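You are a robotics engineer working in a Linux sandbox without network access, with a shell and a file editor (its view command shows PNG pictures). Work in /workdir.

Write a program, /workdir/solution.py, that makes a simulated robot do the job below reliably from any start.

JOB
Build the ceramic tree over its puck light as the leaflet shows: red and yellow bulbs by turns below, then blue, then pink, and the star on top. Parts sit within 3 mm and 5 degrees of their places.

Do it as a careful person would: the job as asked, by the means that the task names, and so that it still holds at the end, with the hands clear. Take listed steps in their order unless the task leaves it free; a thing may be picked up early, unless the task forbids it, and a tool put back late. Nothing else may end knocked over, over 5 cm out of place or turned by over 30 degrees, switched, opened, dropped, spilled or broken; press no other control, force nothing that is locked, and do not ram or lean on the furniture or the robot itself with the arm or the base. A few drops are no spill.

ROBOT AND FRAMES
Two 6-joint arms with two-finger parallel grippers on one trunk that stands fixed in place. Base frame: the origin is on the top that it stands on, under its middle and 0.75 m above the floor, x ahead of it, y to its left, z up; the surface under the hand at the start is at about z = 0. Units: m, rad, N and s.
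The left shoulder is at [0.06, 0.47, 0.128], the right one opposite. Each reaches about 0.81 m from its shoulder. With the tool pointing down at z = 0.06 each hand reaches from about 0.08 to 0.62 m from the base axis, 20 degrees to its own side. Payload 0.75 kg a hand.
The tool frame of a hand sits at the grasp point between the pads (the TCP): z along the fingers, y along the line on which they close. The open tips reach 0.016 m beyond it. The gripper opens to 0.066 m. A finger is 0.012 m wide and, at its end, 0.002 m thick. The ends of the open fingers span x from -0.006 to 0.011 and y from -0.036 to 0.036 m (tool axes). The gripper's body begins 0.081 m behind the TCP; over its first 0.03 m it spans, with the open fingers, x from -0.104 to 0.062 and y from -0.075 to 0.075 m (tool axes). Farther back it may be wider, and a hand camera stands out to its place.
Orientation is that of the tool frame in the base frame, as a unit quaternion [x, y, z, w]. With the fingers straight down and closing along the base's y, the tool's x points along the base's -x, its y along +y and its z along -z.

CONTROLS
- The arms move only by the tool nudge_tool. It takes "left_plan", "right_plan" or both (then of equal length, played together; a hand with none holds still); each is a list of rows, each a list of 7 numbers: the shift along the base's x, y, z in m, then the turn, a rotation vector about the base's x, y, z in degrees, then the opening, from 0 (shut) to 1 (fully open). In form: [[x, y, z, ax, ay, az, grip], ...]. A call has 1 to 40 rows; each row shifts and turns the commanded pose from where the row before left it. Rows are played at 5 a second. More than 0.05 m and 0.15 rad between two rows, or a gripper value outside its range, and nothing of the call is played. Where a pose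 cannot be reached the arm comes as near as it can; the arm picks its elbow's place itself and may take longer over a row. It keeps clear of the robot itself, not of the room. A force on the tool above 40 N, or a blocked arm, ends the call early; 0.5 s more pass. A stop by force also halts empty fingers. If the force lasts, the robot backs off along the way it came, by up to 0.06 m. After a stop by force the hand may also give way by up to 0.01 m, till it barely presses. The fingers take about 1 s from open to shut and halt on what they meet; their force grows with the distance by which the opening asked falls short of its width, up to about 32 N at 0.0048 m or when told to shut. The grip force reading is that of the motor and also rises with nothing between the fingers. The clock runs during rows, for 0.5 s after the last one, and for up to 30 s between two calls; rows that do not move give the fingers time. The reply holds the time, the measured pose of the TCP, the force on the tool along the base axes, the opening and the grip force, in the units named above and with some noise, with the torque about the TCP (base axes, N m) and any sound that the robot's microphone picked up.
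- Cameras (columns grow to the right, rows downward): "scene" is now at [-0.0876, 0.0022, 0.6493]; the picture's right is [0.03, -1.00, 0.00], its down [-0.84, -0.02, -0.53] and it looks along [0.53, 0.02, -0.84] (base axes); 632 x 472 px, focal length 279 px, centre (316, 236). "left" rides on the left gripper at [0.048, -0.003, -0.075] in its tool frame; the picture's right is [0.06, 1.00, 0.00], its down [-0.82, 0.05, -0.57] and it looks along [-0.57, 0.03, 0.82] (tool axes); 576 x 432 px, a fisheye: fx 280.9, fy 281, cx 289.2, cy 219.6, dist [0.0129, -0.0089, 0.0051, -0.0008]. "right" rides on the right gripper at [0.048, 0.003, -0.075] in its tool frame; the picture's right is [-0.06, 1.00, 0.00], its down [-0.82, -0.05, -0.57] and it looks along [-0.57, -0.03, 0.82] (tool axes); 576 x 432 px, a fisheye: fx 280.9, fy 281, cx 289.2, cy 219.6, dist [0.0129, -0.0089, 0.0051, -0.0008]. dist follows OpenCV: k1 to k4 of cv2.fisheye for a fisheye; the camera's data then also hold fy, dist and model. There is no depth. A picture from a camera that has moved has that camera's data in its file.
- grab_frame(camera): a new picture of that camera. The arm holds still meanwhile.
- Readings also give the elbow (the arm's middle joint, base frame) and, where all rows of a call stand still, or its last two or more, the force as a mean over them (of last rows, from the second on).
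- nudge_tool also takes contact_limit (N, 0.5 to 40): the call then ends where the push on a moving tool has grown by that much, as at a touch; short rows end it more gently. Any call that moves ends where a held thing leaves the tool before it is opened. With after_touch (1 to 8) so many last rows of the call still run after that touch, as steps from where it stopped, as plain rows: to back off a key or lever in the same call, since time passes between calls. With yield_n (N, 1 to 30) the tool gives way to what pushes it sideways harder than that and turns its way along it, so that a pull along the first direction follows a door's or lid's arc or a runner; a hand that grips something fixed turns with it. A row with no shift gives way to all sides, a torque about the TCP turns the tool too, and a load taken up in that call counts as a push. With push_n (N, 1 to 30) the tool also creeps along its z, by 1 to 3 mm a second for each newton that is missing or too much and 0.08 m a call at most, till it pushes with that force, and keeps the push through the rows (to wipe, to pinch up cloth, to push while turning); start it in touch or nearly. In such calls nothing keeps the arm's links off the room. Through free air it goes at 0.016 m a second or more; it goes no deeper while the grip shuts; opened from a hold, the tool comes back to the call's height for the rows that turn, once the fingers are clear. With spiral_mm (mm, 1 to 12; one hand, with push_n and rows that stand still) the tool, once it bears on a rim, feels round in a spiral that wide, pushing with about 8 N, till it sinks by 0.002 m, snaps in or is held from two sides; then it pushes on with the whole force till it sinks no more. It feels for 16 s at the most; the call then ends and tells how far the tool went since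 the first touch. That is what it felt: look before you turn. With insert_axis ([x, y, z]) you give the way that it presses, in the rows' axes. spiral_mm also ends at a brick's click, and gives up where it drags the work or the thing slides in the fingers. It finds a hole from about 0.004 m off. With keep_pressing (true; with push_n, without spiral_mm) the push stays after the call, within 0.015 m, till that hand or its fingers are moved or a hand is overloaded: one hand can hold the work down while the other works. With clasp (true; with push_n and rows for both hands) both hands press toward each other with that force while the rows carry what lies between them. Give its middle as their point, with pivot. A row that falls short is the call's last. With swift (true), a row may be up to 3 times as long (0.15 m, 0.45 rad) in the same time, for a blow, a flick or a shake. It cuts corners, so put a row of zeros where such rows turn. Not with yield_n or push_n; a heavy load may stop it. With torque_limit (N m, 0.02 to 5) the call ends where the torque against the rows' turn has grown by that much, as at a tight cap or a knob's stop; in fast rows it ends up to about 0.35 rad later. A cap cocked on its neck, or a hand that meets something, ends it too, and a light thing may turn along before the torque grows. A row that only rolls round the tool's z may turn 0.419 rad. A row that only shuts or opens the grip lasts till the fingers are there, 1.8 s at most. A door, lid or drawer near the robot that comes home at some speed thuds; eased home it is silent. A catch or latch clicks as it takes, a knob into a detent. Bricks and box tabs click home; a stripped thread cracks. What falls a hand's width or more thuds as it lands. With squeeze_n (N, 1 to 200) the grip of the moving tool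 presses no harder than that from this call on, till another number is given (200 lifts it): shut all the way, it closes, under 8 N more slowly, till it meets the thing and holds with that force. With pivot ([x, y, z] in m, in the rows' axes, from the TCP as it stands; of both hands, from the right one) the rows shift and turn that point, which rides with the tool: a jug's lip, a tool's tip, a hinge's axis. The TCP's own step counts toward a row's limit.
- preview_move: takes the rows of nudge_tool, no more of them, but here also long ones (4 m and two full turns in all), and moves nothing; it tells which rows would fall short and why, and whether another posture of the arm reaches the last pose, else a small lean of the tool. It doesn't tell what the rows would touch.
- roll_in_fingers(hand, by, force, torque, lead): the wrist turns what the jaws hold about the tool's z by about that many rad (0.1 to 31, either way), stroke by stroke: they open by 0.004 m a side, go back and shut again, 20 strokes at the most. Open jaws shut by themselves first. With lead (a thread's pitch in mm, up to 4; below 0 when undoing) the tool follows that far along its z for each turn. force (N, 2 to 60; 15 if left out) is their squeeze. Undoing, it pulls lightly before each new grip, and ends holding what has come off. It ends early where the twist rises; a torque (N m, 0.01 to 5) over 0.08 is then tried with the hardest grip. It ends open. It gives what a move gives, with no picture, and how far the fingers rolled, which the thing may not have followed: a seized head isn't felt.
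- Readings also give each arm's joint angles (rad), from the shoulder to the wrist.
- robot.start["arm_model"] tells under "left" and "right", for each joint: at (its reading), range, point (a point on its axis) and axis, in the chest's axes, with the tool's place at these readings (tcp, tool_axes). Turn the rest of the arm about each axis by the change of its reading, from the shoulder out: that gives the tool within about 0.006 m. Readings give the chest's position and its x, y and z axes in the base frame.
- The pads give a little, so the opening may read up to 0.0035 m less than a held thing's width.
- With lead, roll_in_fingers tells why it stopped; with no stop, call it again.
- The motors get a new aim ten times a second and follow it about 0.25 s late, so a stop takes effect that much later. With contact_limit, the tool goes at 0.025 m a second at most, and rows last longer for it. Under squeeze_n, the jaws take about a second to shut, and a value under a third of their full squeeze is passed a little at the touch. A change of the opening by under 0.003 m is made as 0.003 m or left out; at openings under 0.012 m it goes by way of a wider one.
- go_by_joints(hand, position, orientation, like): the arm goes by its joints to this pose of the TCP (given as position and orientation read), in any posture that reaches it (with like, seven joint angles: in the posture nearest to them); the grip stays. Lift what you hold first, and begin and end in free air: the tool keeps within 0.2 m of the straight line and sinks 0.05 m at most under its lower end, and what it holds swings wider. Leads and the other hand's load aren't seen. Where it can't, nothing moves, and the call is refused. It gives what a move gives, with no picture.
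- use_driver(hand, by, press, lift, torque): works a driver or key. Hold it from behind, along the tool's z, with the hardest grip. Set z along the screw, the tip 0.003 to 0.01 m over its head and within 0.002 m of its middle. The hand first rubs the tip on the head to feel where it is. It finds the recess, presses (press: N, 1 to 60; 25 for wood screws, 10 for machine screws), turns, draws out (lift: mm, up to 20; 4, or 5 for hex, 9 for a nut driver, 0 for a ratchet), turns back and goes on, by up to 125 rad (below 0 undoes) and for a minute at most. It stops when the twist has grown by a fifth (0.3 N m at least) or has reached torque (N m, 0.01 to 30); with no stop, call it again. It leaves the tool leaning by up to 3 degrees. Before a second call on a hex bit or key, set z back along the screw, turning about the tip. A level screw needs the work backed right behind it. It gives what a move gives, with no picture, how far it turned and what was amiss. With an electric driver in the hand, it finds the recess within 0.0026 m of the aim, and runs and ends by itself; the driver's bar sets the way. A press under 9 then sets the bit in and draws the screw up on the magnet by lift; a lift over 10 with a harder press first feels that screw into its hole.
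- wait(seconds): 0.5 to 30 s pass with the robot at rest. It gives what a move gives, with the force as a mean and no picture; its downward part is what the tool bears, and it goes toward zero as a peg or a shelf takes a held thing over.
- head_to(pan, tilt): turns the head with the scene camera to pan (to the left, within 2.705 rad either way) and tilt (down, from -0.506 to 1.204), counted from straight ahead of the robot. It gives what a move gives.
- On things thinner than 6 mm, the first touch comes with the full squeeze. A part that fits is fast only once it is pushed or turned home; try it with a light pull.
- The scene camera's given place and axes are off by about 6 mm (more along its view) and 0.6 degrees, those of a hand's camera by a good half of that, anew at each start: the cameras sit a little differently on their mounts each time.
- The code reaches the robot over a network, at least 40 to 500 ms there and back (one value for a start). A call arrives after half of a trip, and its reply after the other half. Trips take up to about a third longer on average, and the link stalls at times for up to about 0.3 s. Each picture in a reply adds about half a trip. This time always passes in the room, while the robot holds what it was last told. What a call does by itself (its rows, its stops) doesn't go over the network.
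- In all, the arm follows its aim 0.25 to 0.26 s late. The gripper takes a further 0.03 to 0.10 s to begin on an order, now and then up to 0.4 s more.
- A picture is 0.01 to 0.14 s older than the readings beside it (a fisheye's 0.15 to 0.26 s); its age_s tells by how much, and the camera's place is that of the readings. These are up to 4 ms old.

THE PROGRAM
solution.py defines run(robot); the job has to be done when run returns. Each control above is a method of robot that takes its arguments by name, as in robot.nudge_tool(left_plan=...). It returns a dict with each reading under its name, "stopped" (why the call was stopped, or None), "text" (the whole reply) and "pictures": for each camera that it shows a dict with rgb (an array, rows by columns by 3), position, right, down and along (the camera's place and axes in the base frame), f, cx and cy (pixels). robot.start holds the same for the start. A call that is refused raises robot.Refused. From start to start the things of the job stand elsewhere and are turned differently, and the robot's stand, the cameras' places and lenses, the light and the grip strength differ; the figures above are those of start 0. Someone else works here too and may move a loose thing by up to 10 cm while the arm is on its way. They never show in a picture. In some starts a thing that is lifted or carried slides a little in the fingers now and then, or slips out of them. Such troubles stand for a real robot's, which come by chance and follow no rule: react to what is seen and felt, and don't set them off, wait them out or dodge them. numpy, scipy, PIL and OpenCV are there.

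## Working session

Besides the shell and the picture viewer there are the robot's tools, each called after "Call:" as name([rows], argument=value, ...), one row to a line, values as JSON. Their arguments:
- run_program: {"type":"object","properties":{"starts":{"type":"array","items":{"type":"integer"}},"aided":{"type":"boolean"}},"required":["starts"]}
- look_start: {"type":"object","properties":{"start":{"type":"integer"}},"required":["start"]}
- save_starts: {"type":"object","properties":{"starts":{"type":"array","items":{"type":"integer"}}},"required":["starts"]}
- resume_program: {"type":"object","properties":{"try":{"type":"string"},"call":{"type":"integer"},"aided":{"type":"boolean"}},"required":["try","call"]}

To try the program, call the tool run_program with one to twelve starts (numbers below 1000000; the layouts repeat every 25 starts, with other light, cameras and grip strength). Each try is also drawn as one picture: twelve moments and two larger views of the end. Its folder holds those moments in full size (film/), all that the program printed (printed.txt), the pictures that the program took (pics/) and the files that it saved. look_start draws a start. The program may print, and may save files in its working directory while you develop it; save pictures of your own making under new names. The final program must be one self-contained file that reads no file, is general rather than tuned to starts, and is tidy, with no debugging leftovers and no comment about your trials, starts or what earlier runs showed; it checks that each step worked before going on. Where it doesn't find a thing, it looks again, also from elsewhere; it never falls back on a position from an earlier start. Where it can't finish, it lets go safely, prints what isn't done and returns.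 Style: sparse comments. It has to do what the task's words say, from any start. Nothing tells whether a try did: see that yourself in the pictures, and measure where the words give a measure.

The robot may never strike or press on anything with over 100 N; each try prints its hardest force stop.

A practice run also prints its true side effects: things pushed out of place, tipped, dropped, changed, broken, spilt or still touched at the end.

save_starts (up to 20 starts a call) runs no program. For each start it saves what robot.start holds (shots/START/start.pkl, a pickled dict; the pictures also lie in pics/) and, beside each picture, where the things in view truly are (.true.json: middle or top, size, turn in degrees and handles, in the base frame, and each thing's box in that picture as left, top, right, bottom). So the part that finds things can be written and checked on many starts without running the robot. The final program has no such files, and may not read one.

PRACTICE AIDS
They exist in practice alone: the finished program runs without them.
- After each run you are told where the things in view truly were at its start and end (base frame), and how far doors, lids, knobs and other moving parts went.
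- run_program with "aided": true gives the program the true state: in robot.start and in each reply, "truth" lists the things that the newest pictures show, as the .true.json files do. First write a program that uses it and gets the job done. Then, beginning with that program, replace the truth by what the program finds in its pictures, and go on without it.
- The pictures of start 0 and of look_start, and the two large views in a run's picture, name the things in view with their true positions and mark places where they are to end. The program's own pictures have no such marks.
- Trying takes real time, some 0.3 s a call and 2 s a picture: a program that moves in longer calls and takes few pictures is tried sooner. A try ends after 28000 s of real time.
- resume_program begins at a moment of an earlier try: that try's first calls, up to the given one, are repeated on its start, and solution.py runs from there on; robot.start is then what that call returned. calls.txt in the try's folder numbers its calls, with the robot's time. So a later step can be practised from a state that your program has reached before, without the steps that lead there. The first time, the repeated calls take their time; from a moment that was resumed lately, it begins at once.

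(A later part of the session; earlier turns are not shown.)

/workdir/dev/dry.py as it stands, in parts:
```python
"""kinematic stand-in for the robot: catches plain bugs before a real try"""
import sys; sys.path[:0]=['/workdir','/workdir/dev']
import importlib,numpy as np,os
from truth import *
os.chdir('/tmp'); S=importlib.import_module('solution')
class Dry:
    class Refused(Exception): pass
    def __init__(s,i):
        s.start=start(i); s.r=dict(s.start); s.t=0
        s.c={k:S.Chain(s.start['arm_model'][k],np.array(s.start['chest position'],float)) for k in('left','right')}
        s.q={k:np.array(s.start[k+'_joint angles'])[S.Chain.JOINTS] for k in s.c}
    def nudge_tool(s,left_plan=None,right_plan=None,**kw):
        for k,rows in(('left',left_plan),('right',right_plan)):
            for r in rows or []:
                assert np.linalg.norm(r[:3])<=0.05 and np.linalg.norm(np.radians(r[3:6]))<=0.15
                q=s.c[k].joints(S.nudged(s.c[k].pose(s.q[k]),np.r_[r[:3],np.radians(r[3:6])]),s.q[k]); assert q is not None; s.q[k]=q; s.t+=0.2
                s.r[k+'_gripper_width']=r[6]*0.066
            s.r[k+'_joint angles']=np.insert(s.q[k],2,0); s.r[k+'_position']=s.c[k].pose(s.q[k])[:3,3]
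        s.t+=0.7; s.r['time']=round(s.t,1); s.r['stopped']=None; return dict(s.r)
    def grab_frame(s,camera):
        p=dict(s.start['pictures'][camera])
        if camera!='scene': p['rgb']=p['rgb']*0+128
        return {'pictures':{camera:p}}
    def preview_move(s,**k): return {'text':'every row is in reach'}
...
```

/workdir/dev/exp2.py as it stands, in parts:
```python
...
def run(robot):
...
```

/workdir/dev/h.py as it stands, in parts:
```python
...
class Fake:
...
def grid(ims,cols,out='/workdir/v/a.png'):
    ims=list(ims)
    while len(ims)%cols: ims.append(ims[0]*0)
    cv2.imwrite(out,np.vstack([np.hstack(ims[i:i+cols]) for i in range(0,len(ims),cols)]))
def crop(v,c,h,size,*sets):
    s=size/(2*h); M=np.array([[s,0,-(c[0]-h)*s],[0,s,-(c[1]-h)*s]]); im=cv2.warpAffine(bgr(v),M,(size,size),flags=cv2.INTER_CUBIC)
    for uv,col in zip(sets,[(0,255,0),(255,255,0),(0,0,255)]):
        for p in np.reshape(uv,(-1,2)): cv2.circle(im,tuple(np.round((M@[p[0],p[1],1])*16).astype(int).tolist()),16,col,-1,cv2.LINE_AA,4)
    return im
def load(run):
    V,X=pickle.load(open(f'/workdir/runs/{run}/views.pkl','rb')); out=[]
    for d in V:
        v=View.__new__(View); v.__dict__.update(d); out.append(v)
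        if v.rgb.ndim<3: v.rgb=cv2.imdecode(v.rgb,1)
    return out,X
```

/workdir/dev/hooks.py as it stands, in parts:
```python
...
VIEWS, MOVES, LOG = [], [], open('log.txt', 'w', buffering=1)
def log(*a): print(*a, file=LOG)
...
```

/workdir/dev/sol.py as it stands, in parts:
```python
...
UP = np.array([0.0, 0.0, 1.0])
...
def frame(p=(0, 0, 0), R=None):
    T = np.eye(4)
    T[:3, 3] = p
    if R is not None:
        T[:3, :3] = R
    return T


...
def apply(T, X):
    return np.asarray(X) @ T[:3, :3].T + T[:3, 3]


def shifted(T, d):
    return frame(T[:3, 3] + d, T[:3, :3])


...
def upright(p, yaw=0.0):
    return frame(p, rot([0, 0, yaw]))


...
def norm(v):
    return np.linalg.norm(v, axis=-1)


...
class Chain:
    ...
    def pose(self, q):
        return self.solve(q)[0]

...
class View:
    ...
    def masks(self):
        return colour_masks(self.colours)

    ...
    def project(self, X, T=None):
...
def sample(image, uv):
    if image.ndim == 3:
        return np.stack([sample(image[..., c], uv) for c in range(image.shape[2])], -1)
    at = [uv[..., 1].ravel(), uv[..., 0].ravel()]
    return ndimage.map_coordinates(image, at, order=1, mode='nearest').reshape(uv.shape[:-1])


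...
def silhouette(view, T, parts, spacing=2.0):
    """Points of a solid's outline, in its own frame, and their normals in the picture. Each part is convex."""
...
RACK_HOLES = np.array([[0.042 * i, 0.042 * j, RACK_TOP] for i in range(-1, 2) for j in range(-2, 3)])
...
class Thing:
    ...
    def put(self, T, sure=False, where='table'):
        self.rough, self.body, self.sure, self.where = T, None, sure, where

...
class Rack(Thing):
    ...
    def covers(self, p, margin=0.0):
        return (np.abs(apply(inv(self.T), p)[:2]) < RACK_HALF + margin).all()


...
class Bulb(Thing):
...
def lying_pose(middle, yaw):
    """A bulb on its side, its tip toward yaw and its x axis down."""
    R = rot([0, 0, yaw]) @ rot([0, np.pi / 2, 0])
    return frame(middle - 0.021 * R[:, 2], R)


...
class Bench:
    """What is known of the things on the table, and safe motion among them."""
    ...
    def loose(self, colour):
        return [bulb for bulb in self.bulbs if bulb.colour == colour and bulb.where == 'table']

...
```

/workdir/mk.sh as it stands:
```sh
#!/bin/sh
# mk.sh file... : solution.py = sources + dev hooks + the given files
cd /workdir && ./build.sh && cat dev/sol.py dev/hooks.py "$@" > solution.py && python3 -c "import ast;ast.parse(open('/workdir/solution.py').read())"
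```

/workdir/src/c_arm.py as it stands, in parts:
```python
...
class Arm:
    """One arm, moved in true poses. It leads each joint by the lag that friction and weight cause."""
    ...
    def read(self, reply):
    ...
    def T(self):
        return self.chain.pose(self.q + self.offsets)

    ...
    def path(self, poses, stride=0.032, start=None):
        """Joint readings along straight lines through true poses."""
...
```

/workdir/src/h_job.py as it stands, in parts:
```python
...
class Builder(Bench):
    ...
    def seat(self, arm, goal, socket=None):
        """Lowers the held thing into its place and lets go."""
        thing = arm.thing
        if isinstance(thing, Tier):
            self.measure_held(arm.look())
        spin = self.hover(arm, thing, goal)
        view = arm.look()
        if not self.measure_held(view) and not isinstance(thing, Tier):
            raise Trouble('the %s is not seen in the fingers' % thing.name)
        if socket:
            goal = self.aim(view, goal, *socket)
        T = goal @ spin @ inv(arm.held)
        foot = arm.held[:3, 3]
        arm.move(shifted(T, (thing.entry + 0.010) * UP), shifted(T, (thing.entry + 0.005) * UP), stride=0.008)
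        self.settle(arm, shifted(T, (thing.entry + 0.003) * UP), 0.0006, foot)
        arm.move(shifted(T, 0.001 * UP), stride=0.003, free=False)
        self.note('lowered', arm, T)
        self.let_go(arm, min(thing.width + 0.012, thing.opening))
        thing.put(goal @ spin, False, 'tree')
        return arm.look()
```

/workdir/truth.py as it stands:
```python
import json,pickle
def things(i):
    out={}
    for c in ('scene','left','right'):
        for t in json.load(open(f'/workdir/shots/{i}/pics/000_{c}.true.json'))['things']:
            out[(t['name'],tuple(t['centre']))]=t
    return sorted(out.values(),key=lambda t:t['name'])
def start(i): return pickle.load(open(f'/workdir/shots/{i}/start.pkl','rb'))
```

```bash
cd /workdir/dev && cat > dry2.py <<'E'
"""planning and motion with perception stubbed out: dry2.py START..."""
import sys; sys.path[:0]=['/workdir','/workdir/dev']
import importlib,numpy as np,os,time
from truth import *
os.chdir('/tmp'); S=importlib.import_module('solution')
src=open('/workdir/dev/dry.py').read(); exec(src[src.index('class Dry'):src.index('S.run(')])
J=S.Job
def sight(self,view,thing): thing.sure=True; return True
J.sight=sight; J.note_base=lambda s,v:(setattr(s.base,'sure',True),True)[1]
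J.measure_held=lambda s,v:True; J.aim=lambda s,v,g,*a:g; J.note_bulbs=lambda s,v:None
J.note_holes=lambda s,v,t,*a:(setattr(t,'sure',True),True)[1]
J.seated=lambda s,*a:True; J.confirm=lambda s,*a:True
S.measure_coloured=lambda v,t,T,*a:(1.0,T)
def note_star(s,v):
    s.star.put(s.rack.T@S.frame(S.RACK_HOLES[10]-S.PEG*S.UP),True); return True
J.note_star=note_star
_ov=J.overview
def overview(s):
    _ov(s); tr=things(s.robot.i)
    errs=[]
    for t in s.tiers+[s.puck]:
        for x in tr:
            if x['name'].startswith(t.name.split()[0]):
                errs.append(np.array(x['centre'])*[1,1,0]-t.place); t.put(S.upright(np.array(x['centre'])*[1,1,0],np.radians(x['yaw']+90)),True)
    e=np.median(errs,0); s.base.put(S.shifted(s.base.T,e),True); s.rack.put(S.shifted(s.rack.T,0.6*e),True)
    H=S.apply(s.rack.T,S.RACK_HOLES); inr=[np.array(x['centre']) for x in tr if 'bulb' in x['name'] and x['centre'][2]>0.024]
    for _ in range(2):
        H=S.apply(s.rack.T,S.RACK_HOLES); s.rack.put(S.shifted(s.rack.T,np.mean([p-H[S.norm(H-p).argmin()] for p in inr],0)*[1,1,0]),True)
    H=S.apply(s.rack.T,S.RACK_HOLES); note_star(s,None)
    y=min(s.loose('yellow'),key=lambda b:S.norm(b.place-s.star.place)); s.bulbs.remove(y)
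    todo=list(s.bulbs)
    for x in tr:
        if 'bulb' not in x['name']: continue
        c=np.array(x['centre']); b=min([b for b in todo if b.colour in x['name']],key=lambda b:S.norm(b.place-c)); todo.remove(b)
        b.put(S.lying_pose(c*[1,1,0]+0.0061*S.UP,float(os.environ.get('LIE',np.random.rand()*6.28))) if x['tilt']>45 else S.frame(c-0.0185*S.UP),True)
    for b in todo:
        p=b.place+0.6*e; k=S.norm((H-p)[:,:2]).argmin()
        b.put(S.frame(H[k]-S.PEG*S.UP if s.rack.covers(p,0.005) else p),True)
J.overview=overview
_grip=S.Arm.grip
def grip(self,o,*a,**k):
    _grip(self,o,*a,**k)
    if o==0: self.width=sys._getframe(1).f_locals['thing'].width
S.Arm.grip=grip
for i in map(int,sys.argv[1:]):
    np.random.seed(i); d=Dry(i); d.i=i; t=time.time(); print('== start',i); S.run(d); print('sim %.0f s, cpu %.0f s, views %d'%(d.t,time.time()-t,len(S.VIEWS))); S.VIEWS.clear()
E
python3 dry2.py 0 2>&1 | tail -20; grep -E "plan" /tmp/log.txt | tail -20
```

```text
== start 0
[('red', np.False_), ('red', np.False_), ('red', np.False_), ('pink', np.False_), ('pink', np.False_), ('pink', np.False_), ('blue', np.False_), ('blue', np.False_), ('blue', np.False_), ('blue', np.False_), ('blue', np.False_), ('yellow', np.False_), ('yellow', np.False_), ('yellow', np.False_)] True 57.0
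large tier left [  0.  -0.   0.  -0.   0. 180.] 125.7
red bulb 1.0 [ 0. -0. -0.] 149.4
yellow bulb 1.0 [0. 0. 0.] 177.8
medium tier left [   0.    0.    0.    0.    0. -144.] 224.1
blue bulb 1.0 [-0. -0.  0.] 249.2
blue bulb 1.0 [0. 0. 0.] 277.3
small tier right [-0.  0.  0. -0. -0.  0.] 314.8
pink bulb 1.0 [ 0. -0.  0.] 340.3
pink bulb 1.0 [-0.  0.  0.] 363.6
sim 367 s, cpu 12 s, views 71
  plan ('puck light', np.float64(0.11), 'right', 0)
  plan ('large tier', np.float64(0.43), 'left', 10)
  plan ('red bulb', np.float64(0.21), 'right', 0)
  plan ('yellow bulb', np.float64(0.57), 'right', 0)
  plan ('medium tier', np.float64(1.04), 'left', 20)
  plan ('blue bulb', np.float64(0.45), 'right', 0)
  plan ('blue bulb', np.float64(0.67), 'right', 0)
  plan ('small tier', np.float64(0.29), 'right', 0)
  plan ('pink bulb', np.float64(0.96), 'right', 0)
  plan ('pink bulb', np.float64(0.86), 'right', 0)
```

```bash
cd /workdir && sed -i "s/thing.put(goal @ spin, False, 'tree')/thing.put(goal, False, 'tree')/" src/h_job.py && ./mk.sh dev/exp2.py
```

```text
(no output)
```

Call:
run_program(starts=[0,1,2])

```text
start 0: the program ran to its end; ended at 201 s after 103 calls; force stops 0; side effects: tr large bulb is still touched; tr large bulb does not stay where it was left; picture: runs/010_start0/film.png
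truly, at the start (base frame, m): puck light middle [0.191, -0.08, 0.018], turned 66.0 degrees; large tree tier middle [0.265, 0.294, 0.038], turned -111.0 degrees; red peg bulb middle [0.155, -0.265, 0.019], turned -27.0 degrees; yellow peg bulb middle [0.265, -0.369, 0.026], turned -90.0 degrees; red peg bulb middle [0.223, -0.201, 0.026], turned -90.0 degrees; yellow peg bulb middle [0.425, -0.279, 0.019], turned 86.0 degrees; red peg bulb middle [0.265, -0.243, 0.026], turned -90.0 degrees; yellow peg bulb middle [0.267, -0.148, 0.019], turned 176.0 degrees; medium tree tier middle [0.42, 0.092, 0.034], turned -82.0 degrees; blue peg bulb middle [0.223, -0.243, 0.026], turned -90.0 degrees; blue peg bulb middle [0.265, -0.327, 0.026], turned -90.0 degrees; blue peg bulb middle [0.487, -0.291, 0.019], turned -43.0 degrees; blue peg bulb middle [0.265, -0.201, 0.026], turned -90.0 degrees; blue peg bulb middle [0.313, -0.458, 0.019], turned 1.0 degrees; small tree tier middle [0.457, -0.14, 0.034], turned 8.0 degrees; pink peg bulb middle [0.402, -0.234, 0.019], turned 164.0 degrees
truly, at the end (base frame, m): puck light middle [0.31, -0.051, 0.054], turned 53.0 degrees; large tree tier middle [0.311, -0.05, 0.074], turned -119.0 degrees; red peg bulb middle [0.155, -0.265, 0.019], turned -27.0 degrees; yellow peg bulb middle [0.265, -0.368, 0.026], turned -90.0 degrees; red peg bulb middle [0.224, -0.2, 0.026], turned -90.0 degrees; yellow peg bulb middle [0.425, -0.279, 0.019], turned 86.0 degrees; red peg bulb middle [0.245, -0.012, 0.089], turned -156.0 degrees; yellow peg bulb middle [0.267, -0.148, 0.019], turned 176.0 degrees; medium tree tier middle [0.42, 0.092, 0.034], turned -82.0 degrees; blue peg bulb middle [0.224, -0.242, 0.026], turned -90.0 degrees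; blue peg bulb middle [0.265, -0.326, 0.026], turned -90.0 degrees; blue peg bulb middle [0.487, -0.291, 0.019], turned -43.0 degrees; blue peg bulb middle [0.266, -0.2, 0.026], turned -90.0 degrees; blue peg bulb middle [0.313, -0.458, 0.019], turned 1.0 degrees; small tree tier middle [0.457, -0.14, 0.034], turned 8.0 degrees; pink peg bulb middle [0.402, -0.234, 0.019], turned 164.0 degrees
[('red', np.False_), ('red', np.False_), ('red', np.False_), ('pink', np.False_), ('pink', np.False_), ('pink', np.False_), ('blue', np.False_), ('blue', np.False_), ('blue', np.False_), ('blue', np.False_), ('blue', np.False_), ('yellow', np.False_), ('yellow', np.False_), ('yellow', np.False_)] True 90.2
large tier left [1.1 0.3 0.6 0.1 0.3 0.9] 179.5
Traceback (most recent call last):
  File "solution.py", line 1782, in run
    arm = J.pick(b, goal); v = J.seat(arm, goal, (tier, k))
                               ~~~~~~^^^^^^^^^^^^^^^^^^^^^^
  File "solution.py", line 1636, in seat
    raise Trouble('the %s is not seen in the fingers' % thing.name)
<run_path>.Trouble: the red bulb is not seen in the fingers

start 1: the program ran to its end; ended at 173 s after 101 calls; force stops 0; side effects: tr large bulb is still touched; tr large bulb does not stay where it was left; picture: runs/010_start1/film.png
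truly, at the start (base frame, m): puck light middle [0.172, -0.01, 0.018], turned 140.0 degrees; large tree tier middle [0.241, 0.259, 0.038], turned 1.0 degrees; red peg bulb middle [0.145, -0.275, 0.019], turned -40.0 degrees; yellow peg bulb middle [0.392, -0.29, 0.019], turned -11.0 degrees; red peg bulb middle [0.223, -0.201, 0.026], turned -90.0 degrees; yellow peg bulb middle [0.27, -0.15, 0.019], turned 104.0 degrees; red peg bulb middle [0.265, -0.243, 0.026], turned -90.0 degrees; yellow peg bulb middle [0.302, -0.152, 0.019], turned 130.0 degrees; medium tree tier middle [0.429, 0.087, 0.034], turned -81.0 degrees; blue peg bulb middle [0.223, -0.243, 0.026], turned -90.0 degrees; blue peg bulb middle [0.265, -0.327, 0.026], turned -90.0 degrees; blue peg bulb middle [0.307, -0.327, 0.026], turned -90.0 degrees; blue peg bulb middle [0.265, -0.201, 0.026], turned -90.0 degrees; blue peg bulb middle [0.055, -0.259, 0.019], turned -145.0 degrees; small tree tier middle [0.457, -0.075, 0.034], turned 168.0 degrees; pink peg bulb middle [0.307, -0.243, 0.026], turned -90.0 degrees
truly, at the end (base frame, m): puck light middle [0.31, -0.051, 0.054], turned 115.0 degrees; large tree tier middle [0.309, -0.05, 0.074], turned 0.0 degrees; red peg bulb middle [0.145, -0.275, 0.019], turned -40.0 degrees; yellow peg bulb middle [0.392, -0.29, 0.019], turned -11.0 degrees; red peg bulb middle [0.222, -0.201, 0.026], turned -90.0 degrees; yellow peg bulb middle [0.27, -0.15, 0.019], turned 104.0 degrees; red peg bulb middle [0.244, -0.012, 0.09], turned -161.0 degrees; yellow peg bulb middle [0.302, -0.152, 0.019], turned 130.0 degrees; medium tree tier middle [0.429, 0.087, 0.034], turned -81.0 degrees; blue peg bulb middle [0.222, -0.243, 0.026], turned -90.0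 degrees; blue peg bulb middle [0.265, -0.327, 0.026], turned -90.0 degrees; blue peg bulb middle [0.307, -0.327, 0.026], turned -90.0 degrees; blue peg bulb middle [0.264, -0.201, 0.026], turned -90.0 degrees; blue peg bulb middle [0.055, -0.259, 0.019], turned -145.0 degrees; small tree tier middle [0.457, -0.075, 0.034], turned 168.0 degrees; pink peg bulb middle [0.306, -0.243, 0.026], turned -90.0 degrees
[('red', np.False_), ('red', np.False_), ('red', np.False_), ('pink', np.False_), ('pink', np.False_), ('pink', np.False_), ('blue', np.False_), ('blue', np.False_), ('blue', np.False_), ('blue', np.False_), ('blue', np.False_), ('yellow', np.False_), ('yellow', np.False_), ('yellow', np.False_)] True 75.2
large tier left [-1.   0.7 -0.2 -0.  -0.  -0.9] 153.8
Traceback (most recent call last):
  File "solution.py", line 1782, in run
    arm = J.pick(b, goal); v = J.seat(arm, goal, (tier, k))
                               ~~~~~~^^^^^^^^^^^^^^^^^^^^^^
  File "solution.py", line 1636, in seat
    raise Trouble('the %s is not seen in the fingers' % thing.name)
<run_path>.Trouble: the red bulb is not seen in the fingers

start 2: the program ran to its end; ended at 301 s after 164 calls; force stops 0; side effects: tr medium bulb is still touched; picture: runs/010_start2/film.png
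truly, at the start (base frame, m): puck light middle [0.212, 0.064, 0.018], turned 48.0 degrees; large tree tier middle [0.394, 0.352, 0.038], turned 15.0 degrees; red peg bulb middle [0.139, -0.33, 0.019], turned 173.0 degrees; yellow peg bulb middle [0.178, -0.324, 0.019], turned -30.0 degrees; red peg bulb middle [0.158, -0.155, 0.019], turned 48.0 degrees; yellow peg bulb middle [0.307, -0.285, 0.026], turned -90.0 degrees; red peg bulb middle [0.265, -0.243, 0.026], turned -90.0 degrees; yellow peg bulb middle [0.4, -0.171, 0.019], turned 147.0 degrees; medium tree tier middle [0.416, 0.129, 0.034], turned 2.0 degrees; blue peg bulb middle [0.211, -0.104, 0.019], turned 72.0 degrees; blue peg bulb middle [0.265, -0.327, 0.026], turned -90.0 degrees; blue peg bulb middle [0.307, -0.327, 0.026], turned -90.0 degrees; blue peg bulb middle [0.265, -0.201, 0.026], turned -90.0 degrees; blue peg bulb middle [0.171, -0.4, 0.019], turned -55.0 degrees; small tree tier middle [0.453, -0.057, 0.034], turned 127.0 degrees; pink peg bulb middle [0.357, -0.231, 0.019], turned -26.0 degrees
truly, at the end (base frame, m): large tree tier middle [0.31, -0.05, 0.074], turned -1.0 degrees; red peg bulb middle [0.139, -0.33, 0.019], turned 173.0 degrees; yellow peg bulb middle [0.241, -0.09, 0.059], turned -24.0 degrees; red peg bulb middle [0.158, -0.155, 0.019], turned 48.0 degrees; red peg bulb middle [0.242, -0.01, 0.059], turned -157.0 degrees; yellow peg bulb middle [0.4, -0.171, 0.019], turned 147.0 degrees; medium tree tier middle [0.312, -0.044, 0.126], turned -13.0 degrees; blue peg bulb middle [0.211, -0.104, 0.019], turned 72.0 degrees; blue peg bulb middle [0.264, -0.327, 0.026], turned -90.0 degrees; blue peg bulb middle [0.264, -0.021, 0.143], turned 174.0 degrees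; blue peg bulb middle [0.265, -0.201, 0.026], turned -90.0 degrees; blue peg bulb middle [0.171, -0.4, 0.019], turned -55.0 degrees; small tree tier middle [0.453, -0.057, 0.034], turned 127.0 degrees; pink peg bulb middle [0.357, -0.231, 0.019], turned -26.0 degrees; pink peg bulb middle [0.11, -0.268, 0.019], turned 46.0 degrees; pink peg bulb middle [0.264, -0.285, 0.026], turned -90.0 degrees
[('red', np.False_), ('red', np.False_), ('red', np.False_), ('pink', np.False_), ('pink', np.False_), ('pink', np.False_), ('blue', np.False_), ('blue', np.False_), ('blue', np.False_), ('blue', np.False_), ('blue', np.False_), ('yellow', np.False_), ('yellow', np.False_), ('yellow', np.False_)] True 81.4
large tier left [0.2 0.  0.  0.  0.1 0.3] 171.2
red bulb 0.71 [-0.3 -0.2 -0. ] 197.2
yellow bulb 0.68 [-1.1 -0.3  0. ] 224.1
medium tier left [-0.2  0.5 -2.  -0.2  0.2 -0.1] 277.9
Traceback (most recent call last):
  File "solution.py", line 1782, in run
    arm = J.pick(b, goal); v = J.seat(arm, goal, (tier, k))
                               ~~~~~~^^^^^^^^^^^^^^^^^^^^^^
  File "solution.py", line 1636, in seat
    raise Trouble('the %s is not seen in the fingers' % thing.name)
<run_path>.Trouble: the blue bulb is not seen in the fingers
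```

```bash
cd /workdir && awk '/plan \(.puck/{f=1} f' runs/010_start2/log.txt | cut -c1-175 | sed 's/array//g; s/np.float64//g' | head -170
```

```text
  plan ('puck light', (0.11), 'right', 0)
   move travel l [338.1 449.3 298.5] err [-1.9 -1.8 -1.5  0.1  0.1 -0.2] w 66.0 F [-2.2 -0.7 -2.6] 94.0  
   move travel r [213.6  65.2  71.8] err [-0.7 -1.3  0.3  0.3 -0.2 -0.2] w 66.0 F [-1.8 -6.1 -0.8] 98.8  
 view 20 pick/run right 98.8
  sight ('puck light', True, ([213.2,  63.7,   0. ,   0. ,   0. ,   0. ]), 'moved', ([-0.2, -0.9,  0. ,  0. ,  0. ,  0. ]))
   move settle r [214.1  65.3  62.3] err [ 0.1 -0.3 -0.2 -0.  -0.   0.1] w 66.0 F [0.1 1.1 1. ] 100.7  
   move pick r [214.6  66.3  40.4] err [ 0.5  0.7 -0.1  0.  -0.   0.1] w 66.0 F [0.1 2.3 2.3] 102.2  
   move settle r [214.2  65.4  38.2] err [ 0.1 -0.2  1.7 -0.1 -0.  -0.1] w 66.0 F [0.9 4.9 0.9] 103.4  
   move pick r [213.9  65.4  35.7] err [0. 0. 0. 0. 0. 0.] w 35.7 F [2.  4.  0.1] 105.9  
   move pick r [214.9  66.2  45.6] err [ 0.8  0.6 -2.8 -0.2 -0.1  0.2] w 35.7 F [-0.8 -2.4 -1.8] 107.4  
   move pick r [213.9  65.8  64.3] err [-0.1  0.2 -7.2 -0.5  0.2  0.1] w 35.7 F [-0.5 -0.8 -2.9] 108.9  
   move travel r [313.5 -48.1 110. ] err [ 1.   0.7  1.9  0.2 -0.4  0. ] w 35.7 F [1.  1.4 0.9] 112.3  
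 view 21 seat/run right 112.3
  measure_held (True, 'grip point', ([ 0.1, -0.1, 10.4]), 'change', ([-1.7, -0.1, -1.8, -0. ,  0. ,  0. ]))
   move seat r [311.3 -49.9  92. ] err [-0.1  0.3 -1.4 -0.1  0.1  0. ] w 35.7 F [ 0.2 -0.3  0.5] 114.5  
   move seat r [310.7 -50.5  73. ] err [-0.6 -0.4  0.6 -0.   0.   0. ] w 35.7 F [0.5 1.3 0.4] 116.9  
  NOTE lowered [-0.6 -0.3  1.6 -0.   0.   0. ]
 view 22 note/seat right 116.9
   move let_go r [310.8 -51.   71.3] err [0. 0. 0. 0. 0. 0.] w 48.8 F [-0.2 -0.2  1.6] 118.6  
   move let_go r [310.4 -51.2 103.8] err [-0.4 -0.2 -2.6 -0.1  0.1  0. ] w 48.8 F [-0.8 -0.6 -2. ] 120.8  
 view 23 seat/run right 120.8
   move travel r [ 340.7 -452.3  296.4] err [ 0.7 -1.  -3.6  0.   0.2  0. ] w 48.8 F [-2.1  0.1 -2.3] 125.0  
   move travel l [409.5 349.2 160.8] err [ 0.9  1.8  1.3  0.1 -0.2  0.3] w 66.0 F [-2.4  0.5 -0.3] 127.2  
 view 24 look_at/inspect left 127.2
  note_holes ('large tier', True, 2, ([397.3, 351.3,  -0. ,  -0. ,  -0. , -14.6]), ([ 0.9, -0.1,  0.1, -1.8, -1.4, -2.2]))
  sight ('large tier', True, ([397.3, 351.3,  -0. ,  -0. ,  -0. , -14.6]), 'moved', ([ 0., -0.,  0.,  0., -0., -0.]))
  plan ('large tier', (0.63), 'left', 10)
   move travel l [397.9 350.5 114.1] err [ 0.5 -0.7  0.5  0.  -0.1  0.1] w 66.0 F [ 3.8 -1.4  0. ] 129.7  
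 view 25 pick/run left 129.7
  note_holes ('large tier', True, 1, ([397.3, 351.2,   0. ,  -0. ,   0. , -14.6]), ([ 0.9, -0.1,  0.1, -1.8, -1.4, -2.3]))
  sight ('large tier', True, ([397.3, 351.2,   0. ,  -0. ,   0. , -14.6]), 'moved', ([ 0. , -0.1,  0. , -0. ,  0. , -0.1]))
   move settle l [397.7 351.4 103.9] err [ 0.2  0.3 -0.8  0.2 -0.1 -0.1] w 66.0 F [ 0.5 -0.1  0.8] 131.5  
   move pick l [396.5 351.7  83.9] err [-1.   0.5  1.2  0.2 -0.  -0. ] w 66.0 F [0.1 0.4 0.9] 133.1  
   move settle l [396.2 351.7  79. ] err [-1.3  0.5  0.3  0.1  0.  -0.1] w 66.0 F [-0.2 -0.4  2.1] 134.2  
   move settle l [397.1 351.4  78.1] err [-0.3  0.2 -0.5  0.  -0.  -0.1] w 66.0 F [-3.  1.  0.] 135.4  
   move pick l [398.2 351.2  78.1] err [0. 0. 0. 0. 0. 0.] w 43.7 F [-5.1  0.5  1.2] 137.2  
   move pick l [395.3 351.7  84.2] err [-2.1  0.5 -6.4  0.3  1.   0.1] w 43.7 F [-0.6  0.8 -7.3] 138.5  
   move pick l [395.7 351.8 108.3] err [-1.8  0.7 -5.4  0.3  1.   0.2] w 43.7 F [ 0.9 -0.4 -6.3] 140.1  
 view 26 seat/run left 140.1
  measure_held (True, 'grip point', ([1.7, 0. , 9.6]), 'change', ([ 1. ,  0.1, -0.6, -0. ,  0.8,  0.2]))
   move travel l [309.7 -49.7 136.5] err [ -1.7   0.6 -11.1   1.1   0.4   0.4] w 43.7 F [ 2.8 -7.4 -2.2] 145.5  
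 view 27 seat/run left 145.5
  measure_held (True, 'grip point', ([1.7, 0. , 9.8]), 'change', ([-0. ,  0.1,  0.2, -0.1, -0. , -0. ]))
   move seat l [312.1 -50.6 132.1] err [ 0.8 -0.4 -2.8  0.3  0.2 -0.2] w 43.7 F [ 3.2 -6.9 -2.6] 147.5  
   move seat l [312.  -50.8 114.4] err [ 0.6 -0.6  0.5  0.4  0.   0.1] w 43.7 F [ 4.4 -6.5 -3.2] 149.9  
  NOTE lowered [ 0.7 -0.6  1.5  0.4  0.   0.2]
 view 28 note/seat left 149.9
   move let_go l [311.5 -51.3 121. ] err [0. 0. 0. 0. 0. 0.] w 54.7 F [ 3.  -5.5 -0.4] 151.6  
   move let_go l [311.  -51.2 165.2] err [-0.5  0.   9.2 -0.7 -0.3  0.1] w 54.7 F [-3.7  7.2 -2.6] 153.8  
 view 29 seat/run left 153.8
  note_holes ('large tier', True, 2, ([311.9, -50. ,  34.9,   0.8,   0.9, 148.9]), ([ 0.9, -0.1,  0.1, -1.8, -1.4, -2.3]))
  sight ('large tier', True, ([311.9, -50. ,  34.9,   0.8,   0.9, 148.9]), 'moved', ([ 0.4,  0.4, -0.1, -0.5,  0.7, -0.2]))
   move travel l [338.  451.2 298.9] err [-2.   0.1 -1.  -0.   0.2 -0.1] w 54.7 F [-2.4 -0.6 -3. ] 158.7  
   move travel r [306.3 -57.5 198.6] err [-1.   0.5  1.6  0.4 -0.3 -0.1] w 65.8 F [-2.  -3.  -1.2] 162.3  
 view 30 look_at/run right 162.3
  note_holes ('large tier', True, 5, ([311.5, -50.4,  35. ,  -0.1,   0.1, 149.4]), ([-0.6, -0.1,  0.2,  1.1, -0.1,  2.5]))
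  sight ('large tier', True, ([311.5, -50.4,  35. ,  -0.1,   0.1, 149.4]), 'moved', ([-0.3, -0.4,  0.1,  0.5, -0.8,  0.5]))
   move travel r [317.9 -57.  197.1] err [ 0.3  1.  -0.  -0.   0.2  0.3] w 65.8 F [-2.9 -3.8 -1.1] 165.7  
 view 31 look_at/run right 165.7
  note_holes ('large tier', True, 4, ([311.7, -50.2,  35. ,  -0.1,  -0.1, 149.4]), ([-0.6, -0.1,  0.2,  1. , -0.1,  2.6]))
  sight ('large tier', True, ([311.7, -50.2,  35. ,  -0.1,  -0.1, 149.4]), 'moved', ([ 0.1,  0.1,  0. ,  0.1, -0. , -0. ]))
   move travel r [303.1 -49.1 194.8] err [ 1.1 -0.7 -2.3 -0.2  0.  -0.1] w 65.8 F [2.1 3.7 0.9] 171.2  
 view 32 look_at/run right 171.2
  note_holes ('large tier', True, 2, ([311.6, -50.3,  35. ,   0.1,   0. , 149.4]), ([-0.5, -0.1,  0.2,  1. , -0.1,  2.6]))
  sight ('large tier', True, ([311.6, -50.3,  35. ,   0.1,   0. , 149.4]), 'moved', ([-0.1, -0.1,  0. , -0. ,  0.2,  0. ]))
  plan ('red bulb', (0.2), 'right', 0)
   move travel r [ 267.  -239.7   74. ] err [ 0.5  2.1  1.  -0.1 -0.1  0.2] w 28.1 F [ 2.5  2.3 -0.4] 174.4  
 view 33 pick/run right 174.4
  sight ('red bulb', np.True_, ([ 265.1, -243.4,    7.5,    0. ,    0. ,    0. ]), 'moved', ([ 0.1, -0.4, -0. ,  0. ,  0. ,  0. ]))
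   move settle r [ 266.7 -243.5   62.3] err [ 0.1 -1.4 -1.7 -0.2  0.3  0.3] w 28.1 F [0.4 0.6 1.9] 176.2  
   move pick r [ 266.5 -242.2   40.6] err [-0.1 -0.1 -1.4  0.2 -0.1 -0.4] w 28.1 F [0.7 0.7 1.4] 177.9  
   move settle r [ 266.6 -242.    37.7] err [ 0.1  0.1 -0.3 -0.1 -0.2  0.2] w 28.1 F [-0.5 -1.1  0.4] 179.0  
   move pick r [ 266.3 -241.2   37.3] err [0. 0. 0. 0. 0. 0.] w 11.6 F [-0.7 -0.1  0.7] 181.0  
   move pick r [ 267.5 -241.7   51.3] err [ 0.9  0.4  1.3  0.1 -0.1 -0.2] w 11.6 F [ 0.  -0.4 -1.5] 182.4  
   move pick r [ 266.4 -242.2   74.2] err [-0.2 -0.1  1.2  0.4 -0.2  0.3] w 11.6 F [-0.1  0.3 -2.7] 183.8  
   move travel r [247.1 -11.8  98. ] err [-0.7  0.1 -0.8  0.1  0.1 -0.2] w 11.6 F [0.8 1.  2. ] 189.2  
 view 34 seat/run right 189.2
  measure_held (True, 'grip point', ([ 2.2, -0. ,  9.9]), 'change', ([-0.3, -0.2, -0.3,  0.4, -0.9, -0. ]))
  aim [ 0.2 -0.  -0. ]
   move seat r [245.9 -10.4  85. ] err [ 0.4  0.4 -0.5 -0.3 -0.  -0.2] w 11.6 F [-0.1  0.2  1.9] 191.3  
   move seat r [245.6 -11.2  72.3] err [ 0.2 -0.4  0.8 -0.3  0.1  0.2] w 11.6 F [0.7 0.6 0.3] 193.2  
  NOTE lowered [ 0.1 -0.4  1.8 -0.3  0.1  0.2]
 view 35 note/seat right 193.2
   move let_go r [245.7 -11.3  69.6] err [0. 0. 0. 0. 0. 0.] w 24.6 F [-0.5  1.4  0.3] 195.0  
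   move let_go r [245.2 -12.1 102.4] err [-0.4 -0.8 -2.3 -0.4  0.2  0.1] w 24.6 F [ 1.2 -0.1 -2. ] 197.2  
 view 36 seat/run right 197.2
  plan ('yellow bulb', (0.11), 'right', 0)
   move travel r [ 179.9 -324.    65.4] err [ 0.4 -0.6 -0.1 -0.2  0.   0.2] w 28.6 F [-0.2 -0.9  1. ] 202.1  
 view 37 pick/run right 202.1
  sight ('yellow bulb', np.True_, ([ 177.8, -324.3,   -0. ,    0. ,    0. ,    0. ]), 'moved', ([0. , 0.2, 0. , 0. , 0. , 0. ]))
   move settle r [ 179.1 -322.9   55.5] err [-0.4  0.4 -1.  -0.3  0.1  0.2] w 28.6 F [ 0.7 -0.3  1.7] 203.9  
   move pick r [ 180.  -323.5   33.7] err [ 0.4 -0.3 -0.8 -0.  -0.  -0. ] w 28.6 F [0.6 0.5 1.4] 205.6  
   move settle r [ 179.6 -323.6   30.8] err [ 0.  -0.4  0.3  0.2 -0.1  0. ] w 28.6 F [ 1.1 -0.6  1.6] 206.7  
   move pick r [ 178.7 -323.8   29.5] err [0. 0. 0. 0. 0. 0.] w 11.8 F [-1.  -1.6  5.3] 209.1  
   move pick r [ 180.6 -322.2   43.9] err [ 1.   1.1  1.4  0.4 -0.3 -0.1] w 11.8 F [ 0.3  0.2 -2.9] 210.4  
   move pick r [ 180.4 -322.6   68.4] err [ 0.9  0.7  2.9  0.6 -0.4  0.1] w 11.8 F [ 0.5 -0.4 -1.9] 211.8  
   move travel r [248.  -86.9  98. ] err [ 1.7 -0.3 -1.4 -0.   0.1 -0.2] w 11.8 F [ 0.  -3.9 -1.3] 215.0  
 view 38 seat/run right 215.0
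  measure_held (True, 'grip point', ([ 0.2, -0.1, 10.5]), 'change', ([-2.1, -0.2, -0.3,  0.1, -0.9, -0. ]))
  aim [-0.3  0.3  0. ]
   move seat r [241.2 -89.2  86.6] err [-1.  -0.4  0.5 -0.  -0.2 -0. ] w 11.8 F [1.8 0.3 1.4] 217.2  
   move settle r [242.  -89.1  83.1] err [-0.2 -0.2 -1.  -0.1  0.3 -0.1] w 11.8 F [-0.3 -1.1  1. ] 218.4  
   move seat r [242.6 -89.1  73.1] err [ 0.4 -0.2  1.1  0.1 -0.1  0.1] w 11.8 F [1.9 2.  1.1] 220.2  
  NOTE lowered [ 0.4 -0.2  2.1  0.1 -0.1  0.1]
 view 39 note/seat right 220.2
   move let_go r [242.4 -89.3  70.9] err [0. 0. 0. 0. 0. 0.] w 23.8 F [-0.1 -1.2  0.3] 221.9  
   move let_go r [242.3 -88.6 105.2] err [-0.1  0.7 -0.7 -0.   0.2  0.1] w 23.8 F [ 0.   0.2 -2.9] 224.1  
 view 40 seat/run right 224.1
   move travel r [ 340.3 -451.8  299.6] err [ 0.3 -0.5 -0.4  0.  -0.1  0.1] w 23.8 F [-2.4  0.  -1.9] 228.4  
   move travel l [430.2 123.4 145.3] err [-0.9 -1.8  1.8  0.1  0.   0.2] w 65.7 F [-5.8  4.5 -1.5] 231.8  
 view 41 look_at/inspect left 231.8
  note_holes ('medium tier', True, 3, ([417.6, 123.2,  -0.2,  -0. ,   0. ,  19.6]), ([ 1. , -0.1,  0.1, -1.8, -1.4, -2.1]))
  sight ('medium tier', True, ([417.6, 123.2,  -0.2,  -0. ,   0. ,  19.6]), 'moved', ([ -4.7, -10.2,  -0.2,  -0. ,   0. ,  19.6]))
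  plan ('medium tier', (1.01), 'left', 20)
   move travel l [415.5 122.6 107. ] err [-0.9 -1.9  1.6 -0.2 -0.  -0.2] w 65.7 F [ 3.8 -3.4 -1.3] 234.2  
 view 42 pick/run left 234.2
  note_holes ('medium tier', True, 1, ([417.7, 123.1,  -0.1,  -0. ,   0. ,  19.5]), ([ 1. , -0.1,  0.2, -1.8, -1.5, -2.1]))
  sight ('medium tier', True, ([417.7, 123.1,  -0.1,  -0. ,   0. ,  19.5]), 'moved', ([ 0.1, -0.1,  0. , -0. ,  0. , -0. ]))
   move settle l [415.4 124.6  96.6] err [-1.1  0.4  0.2  0.1 -0.4  0.1] w 65.7 F [-0.2 -0.2  1.8] 236.0  
   move pick l [416.3 124.5  74.2] err [-0.3  0.2 -0.3 -0.2 -0.1  0. ] w 65.7 F [ 0.9 -1.1  1.1] 237.6  
   move settle l [416.1 125.1  69. ] err [-0.5  0.7 -1.4  0.1  0.4  0.5] w 65.7 F [0.3 1.8 0.6] 238.7  
   move pick l [416.3 124.8  68.8] err [0. 0. 0. 0. 0. 0.] w 30.8 F [ 1.6 -1.   4.7] 240.7  
   move pick l [415.9 125.6  78. ] err [-0.7  1.2 -4.4  0.5  0.6  0.1] w 30.8 F [-0.4  0.2 -4.6] 242.1  
   move pick l [417.  124.8 101.2] err [ 0.5  0.5 -4.1  0.5  0.6  0.2] w 30.8 F [-0.6  1.2 -5.4] 243.6  
 view 43 seat/run left 243.6
  measure_held (True, 'grip point', ([ 0.4, -0. ,  8.5]), 'change', ([-0. , -0.2, -1. ,  0.3,  0.2,  0.3]))
   move travel l [310.7 -49.9 193.6] err [ 0.6 -1.6 -2.6  0.4  0.2 -0.2] w 30.8 F [ 4.2 -6.4  0.1] 248.0  
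 view 44 seat/run left 248.0
  measure_held (True, 'grip point', ([0.3, 0. , 8.4]), 'change', ([-0. , -0. , -0.2,  0. ,  0.1, -0.1]))
   move seat l [310.2 -46.4 182.1] err [ 0.2  1.8 -0.9  0.2 -0.1  0.2] w 30.8 F [ 2.9 -6.4 -0.6] 250.0  
   move settle l [309.5 -48.6 180.1] err [-0.4 -0.4 -0.9 -0.4 -0.  -0.1] w 30.8 F [-0.6  2.1 -2.7] 251.1  
   move settle l [309.  -47.3 182.6] err [-1.   0.8  1.6 -0.   0.1  0.2] w 30.8 F [-2.9  6.1 -4.1] 252.3  
   move settle l [309.4 -47.6 182.7] err [-0.6  0.5  1.7 -0.   0.1  0.2] w 30.8 F [-2.7  4.9 -3.4] 253.4  
   move settle l [309.9 -48.3 179.9] err [-0.1 -0.1 -1.1  0.1 -0.  -0.2] w 30.8 F [-1.7  4.  -3.2] 254.6  
   move seat l [309.8 -48.  161. ] err [-0.2  0.2 -1.   0.2  0.1  0.1] w 30.8 F [ 3.5 -6.4 -0.8] 256.8  
  NOTE lowered [-0.2  0.2 -0.   0.2  0.1  0.1]
 view 45 note/seat left 256.8
   move let_go l [310.  -48.3 164.8] err [0. 0. 0. 0. 0. 0.] w 42.8 F [ 2.4 -6.1  1.6] 258.5  
   move let_go l [310.1 -47.8 201.5] err [ 0.1  0.5  1.7 -0.1 -0.3 -0.1] w 42.8 F [-3.3  6.4 -2.9] 260.7  
 view 46 seat/run left 260.7
  note_holes ('medium tier', True, 0, ([311.2, -49.9,  91.5,   0.3,   0.7, 149. ]), ([ 1. , -0.1,  0.2, -1.8, -1.5, -2.1]))
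  sight ('medium tier', True, ([311.2, -49.9,  91.5,   0.3,   0.7, 149. ]), 'moved', ([-0.1,  0.5, -1.5, -0.4,  0.4, -0.1]))
   move travel l [339.9 450.6 299.1] err [-0.1 -0.5 -0.8 -0.1  0.3  0.1] w 42.8 F [-2.4 -0.8 -2.2] 265.4  
   move travel r [307.6 -55.7 237. ] err [-0.1  0.2  1.6  0.  -0.  -0.2] w 65.7 F [-2.2 -3.3 -3.2] 269.0  
 view 47 look_at/run right 269.0
  note_holes ('medium tier', True, 3, ([311.4, -49.9,  91.2,   0.3,   0.4, 149. ]), ([-0.5, -0.1,  0.1,  1. , -0.1,  2.7]))
  sight ('medium tier', True, ([311.4, -49.9,  91.2,   0.3,   0.4, 149. ]), 'moved', ([ 0.2,  0. , -0.3,  0.2, -0.1,  0. ]))
   move travel r [316.8 -55.3 234.9] err [ 0.7  0.1 -0.2  0.1 -0.2  0.1] w 65.7 F [-1.3 -2.3 -1.5] 272.4  
 view 48 look_at/run right 272.4
  note_holes ('medium tier', True, 4, ([311.3, -49.8,  91. ,   0.2,   0.2, 149. ]), ([-0.6, -0.1,  0.1,  1. , -0. ,  2.7]))
  sight ('medium tier', True, ([311.3, -49.8,  91. ,   0.2,   0.2, 149. ]), 'moved', ([-0.1,  0. , -0.2,  0.1, -0.2, -0. ]))
   move travel r [304.9 -49.8 231.9] err [ 0.7 -1.4 -3.  -0.3  0.2 -0.1] w 65.7 F [1.6 4.1 1.2] 277.9  
 view 49 look_at/run right 277.9
  note_holes ('medium tier', True, 2, ([311.1, -49.9,  91. ,   0.2,   0.3, 149. ]), ([-0.6, -0.1,  0.2,  1. , -0. ,  2.8]))
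  sight ('medium tier', True, ([311.1, -49.9,  91. ,   0.2,   0.3, 149. ]), 'moved', ([-0.2, -0.1,  0. , -0. ,  0.1, -0. ]))
  plan ('blue bulb', (0.3), 'right', 0)
   move travel r [ 306.5 -327.2   73.6] err [-0.4 -2.   0.6 -0.1  0.1 -0.2] w 29.6 F [-0.3  1.   1.1] 283.7  
 view 50 pick/run right 283.7
  sight ('blue bulb', np.True_, ([ 306.6, -327.3,    7.5,    0. ,    0. ,    0. ]), 'moved', ([-0.3, -0.1, -0. ,  0. ,  0. ,  0. ]))
   move settle r [ 307.5 -324.9   63.1] err [ 0.8  0.4 -0.9 -0.1 -0.  -0.3] w 29.6 F [ 0.4 -0.3  1.7] 285.4  
   move pick r [ 307. -325.   41.] err [ 0.4  0.4 -1.  -0.1  0.1  0. ] w 29.6 F [-0.3 -0.7  1.6] 287.0  
   move settle r [ 306.8 -325.1   37.9] err [ 0.2  0.2 -0.1 -0.2  0.2 -0. ] w 29.6 F [ 0.6 -0.2  1.2] 288.2  
   move pick r [ 305.  -326.3   35.1] err [0. 0. 0. 0. 0. 0.] w 12.0 F [0.8 0.7 5.2] 290.8  
   move pick r [ 307.2 -325.3   50.8] err [ 0.5  0.1  0.8  0.4 -0.7  0.1] w 12.0 F [ 0.  0. -3.] 292.3  
   move pick r [ 306.6 -325.3   74.4] err [-0.  -0.   1.4  0.3 -0.5  0.2] w 12.0 F [-0.7  0.6 -2.6] 293.7  
   move travel r [266.4 -21.2 152.3] err [-1.   1.6 -2.8 -0.4  0.3  0. ] w 11.8 F [3.1 5.5 1. ] 300.5  
 view 51 seat/run right 300.5
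  measure_held (False, 'grip point', ([ 2.2,  0. , 10.4]), 'change', ([0., 0., 0., 0., 0., 0.]))
```

View /workdir/runs/010_start2/film.png

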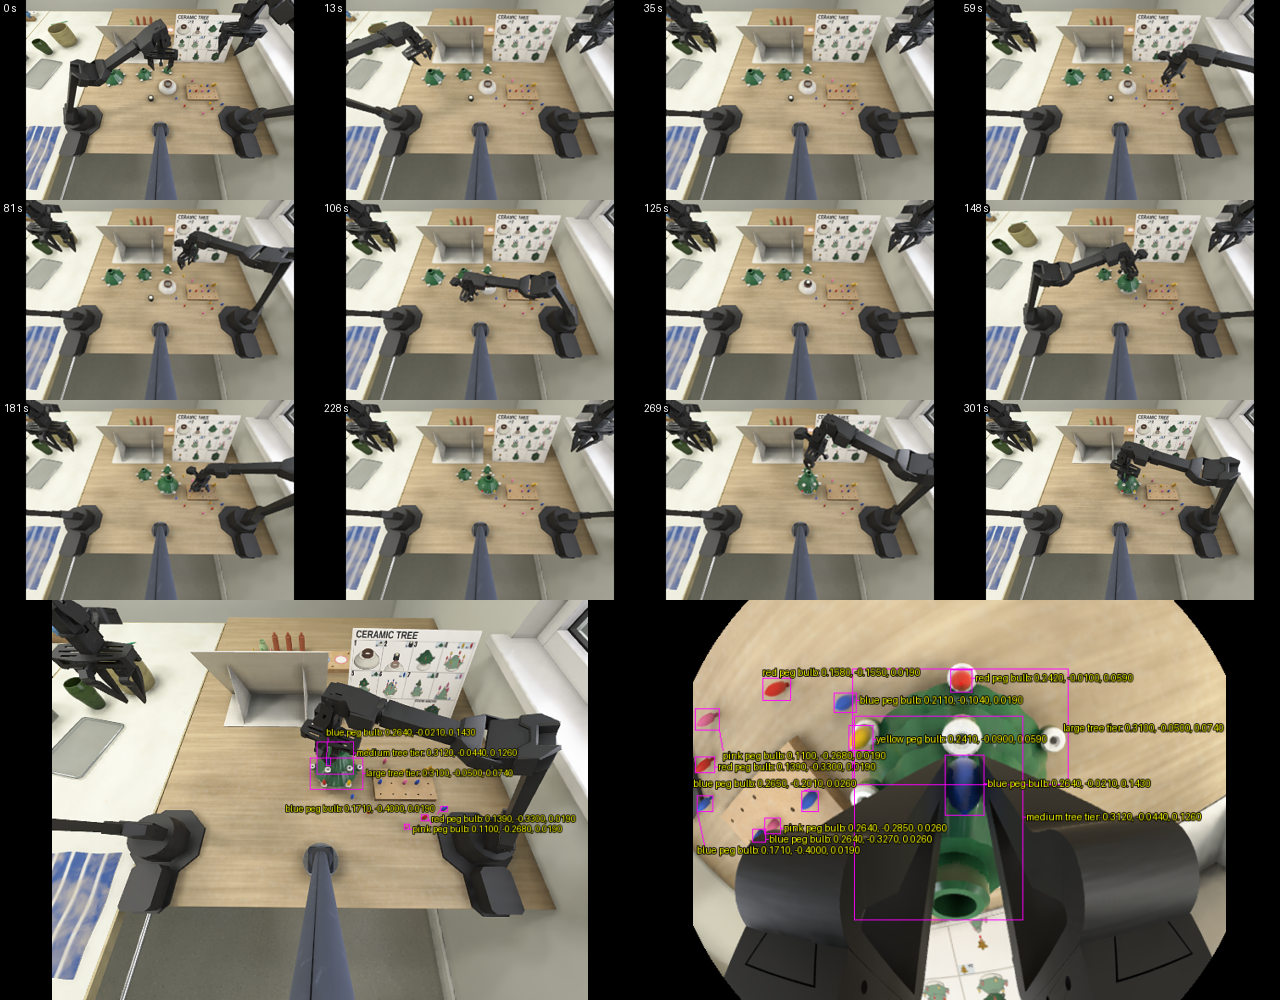

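```bash
cd /workdir/dev && cat > t12.py <<'E'
from h import *
ims=[]
for st in (0,1,2):
    V,X=load(f'010_start{st}')
    for v in V:
        if v.thing and 'bulb' in v.thing:
            T=v.tool@v.held; pts,_=silhouette(v,T,Bulb.parts); c=v.project(apply(T,0.012*UP))
            im=crop(v,c,60,360,v.project(apply(T,pts))[::2])
            m=v.masks[v.thing.split()[0]].astype('u1')*255; s=3; M=np.array([[s,0,-(c[0]-60)*s],[0,s,-(c[1]-60)*s]]); mm=cv2.warpAffine(m,M,(360,360),flags=0)
            im[(cv2.morphologyEx(mm,cv2.MORPH_GRADIENT,np.ones((2,2)))>0)]=(255,255,0); ims.append(im)
            print(st,v.thing,v.tag,[sample(v.colours,v.project(apply(T,p))[None])[0].round() for p in ([0,0,0.014],[0,0,0.028],[0,0.012,0.024])])
grid(ims,4)
import json,glob
V,X=load('010_start2'); s=start(2); B=Bench(Fake(s)); out=[]
fs=sorted(f for f in glob.glob('/workdir/runs/010_start2/pics/*.json') if 'scene' not in f and not f.split('/')[-1].startswith('000'))
for v,f in zip(V,fs):
    j=json.load(open(f)); arm=getattr(B,v.side); out.append(np.array(j['position'])-(arm.chain.pose(v.q)@arm.nominal_mount)[:3,3])
print(j.keys()); print((np.array(out)*1000).round(1).T)
E
python3 t12.py
```

```text
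0 red bulb seat/run [array([142.,  54.,  37.], dtype=float32), array([92., 36., 25.], dtype=float32), array([29., 20., 17.], dtype=float32)]
1 red bulb seat/run [array([153.,  52.,  35.], dtype=float32), array([87., 34., 24.], dtype=float32), array([22., 15., 10.], dtype=float32)]
2 red bulb seat/run [array([169.,  53.,  36.], dtype=float32), array([99., 38., 27.], dtype=float32), array([29., 23., 18.], dtype=float32)]
2 red bulb note/seat [array([169.,  53.,  36.], dtype=float32), array([102.,  39.,  28.], dtype=float32), array([27., 20., 17.], dtype=float32)]
2 yellow bulb seat/run [array([190., 150.,  34.], dtype=float32), array([150., 117.,  26.], dtype=float32), array([59., 52., 34.], dtype=float32)]
2 yellow bulb note/seat [array([184., 144.,  30.], dtype=float32), array([147., 114.,  25.], dtype=float32), array([59., 52., 35.], dtype=float32)]
2 blue bulb seat/run [array([ 67.,  82., 135.], dtype=float32), array([43., 55., 90.], dtype=float32), array([12., 38., 85.], dtype=float32)]
dict_keys(['position', 'right', 'down', 'along', 'f', 'cx', 'cy', 'fy', 'dist', 'model', 'age_s'])
[[ 0.2  0.1 -0.1 -0.   0.3  0.5 -0.   1.2 -0.9 -0.   0.2  1.3  0.1  1.1 -0.   0.5  0.8  0.4  0.3  0.2  0.2  0.4  0.5  0.5  0.4  0.2  0.2 -0.   0.3  0.5  0.6  1.  -0.3
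   0.3 -0.3  0.1  0.1  0.1  0.2  0.4  0.6  0.5 -0.   0.   0.2  0.1  0.4  0.2  1.1 -0.8  0.8 -0.2]
 [-0.4 -0.1 -0.3  0.3 -0.6  0.3 -0.4 -0.8  0.3 -0.8 -0.4 -0.1 -0.2 -0.2  0.6 -0.2 -0.2 -0.3 -0.3 -0.3 -0.1 -0.2 -0.5 -0.2 -0.   0.2  0.2 -0.1 -0.1 -0.  -0.5 -0.1  0.4
  -0.3  0.4  0.4  0.6 -0.2 -0.1 -0.3 -0.1  0.  -0.3 -0.   0.2  0.3 -0.  -0.3 -0.1  0.3 -0.1  0.2]
 [-0.1 -0.1 -0.9 -0.1 -0.5  0.   0.1 -0.1 -0.4 -0.3 -0.1 -0.3  0.1 -0.4  0.2 -0.1 -0.1 -0.2  0.1 -0.3 -0.1 -0.3  0.   0.1 -0.1 -0.2 -0.  -0.3 -0.1  1.1 -0.1 -0.1 -0.2
  -0.3 -0.3 -0.   1.  -0.1  0.1 -0.3  0.2 -0.2 -0.1  0.1 -1.1 -0.1 -0.  -0.2  0.  -0.1 -0.1  0.2]]
```

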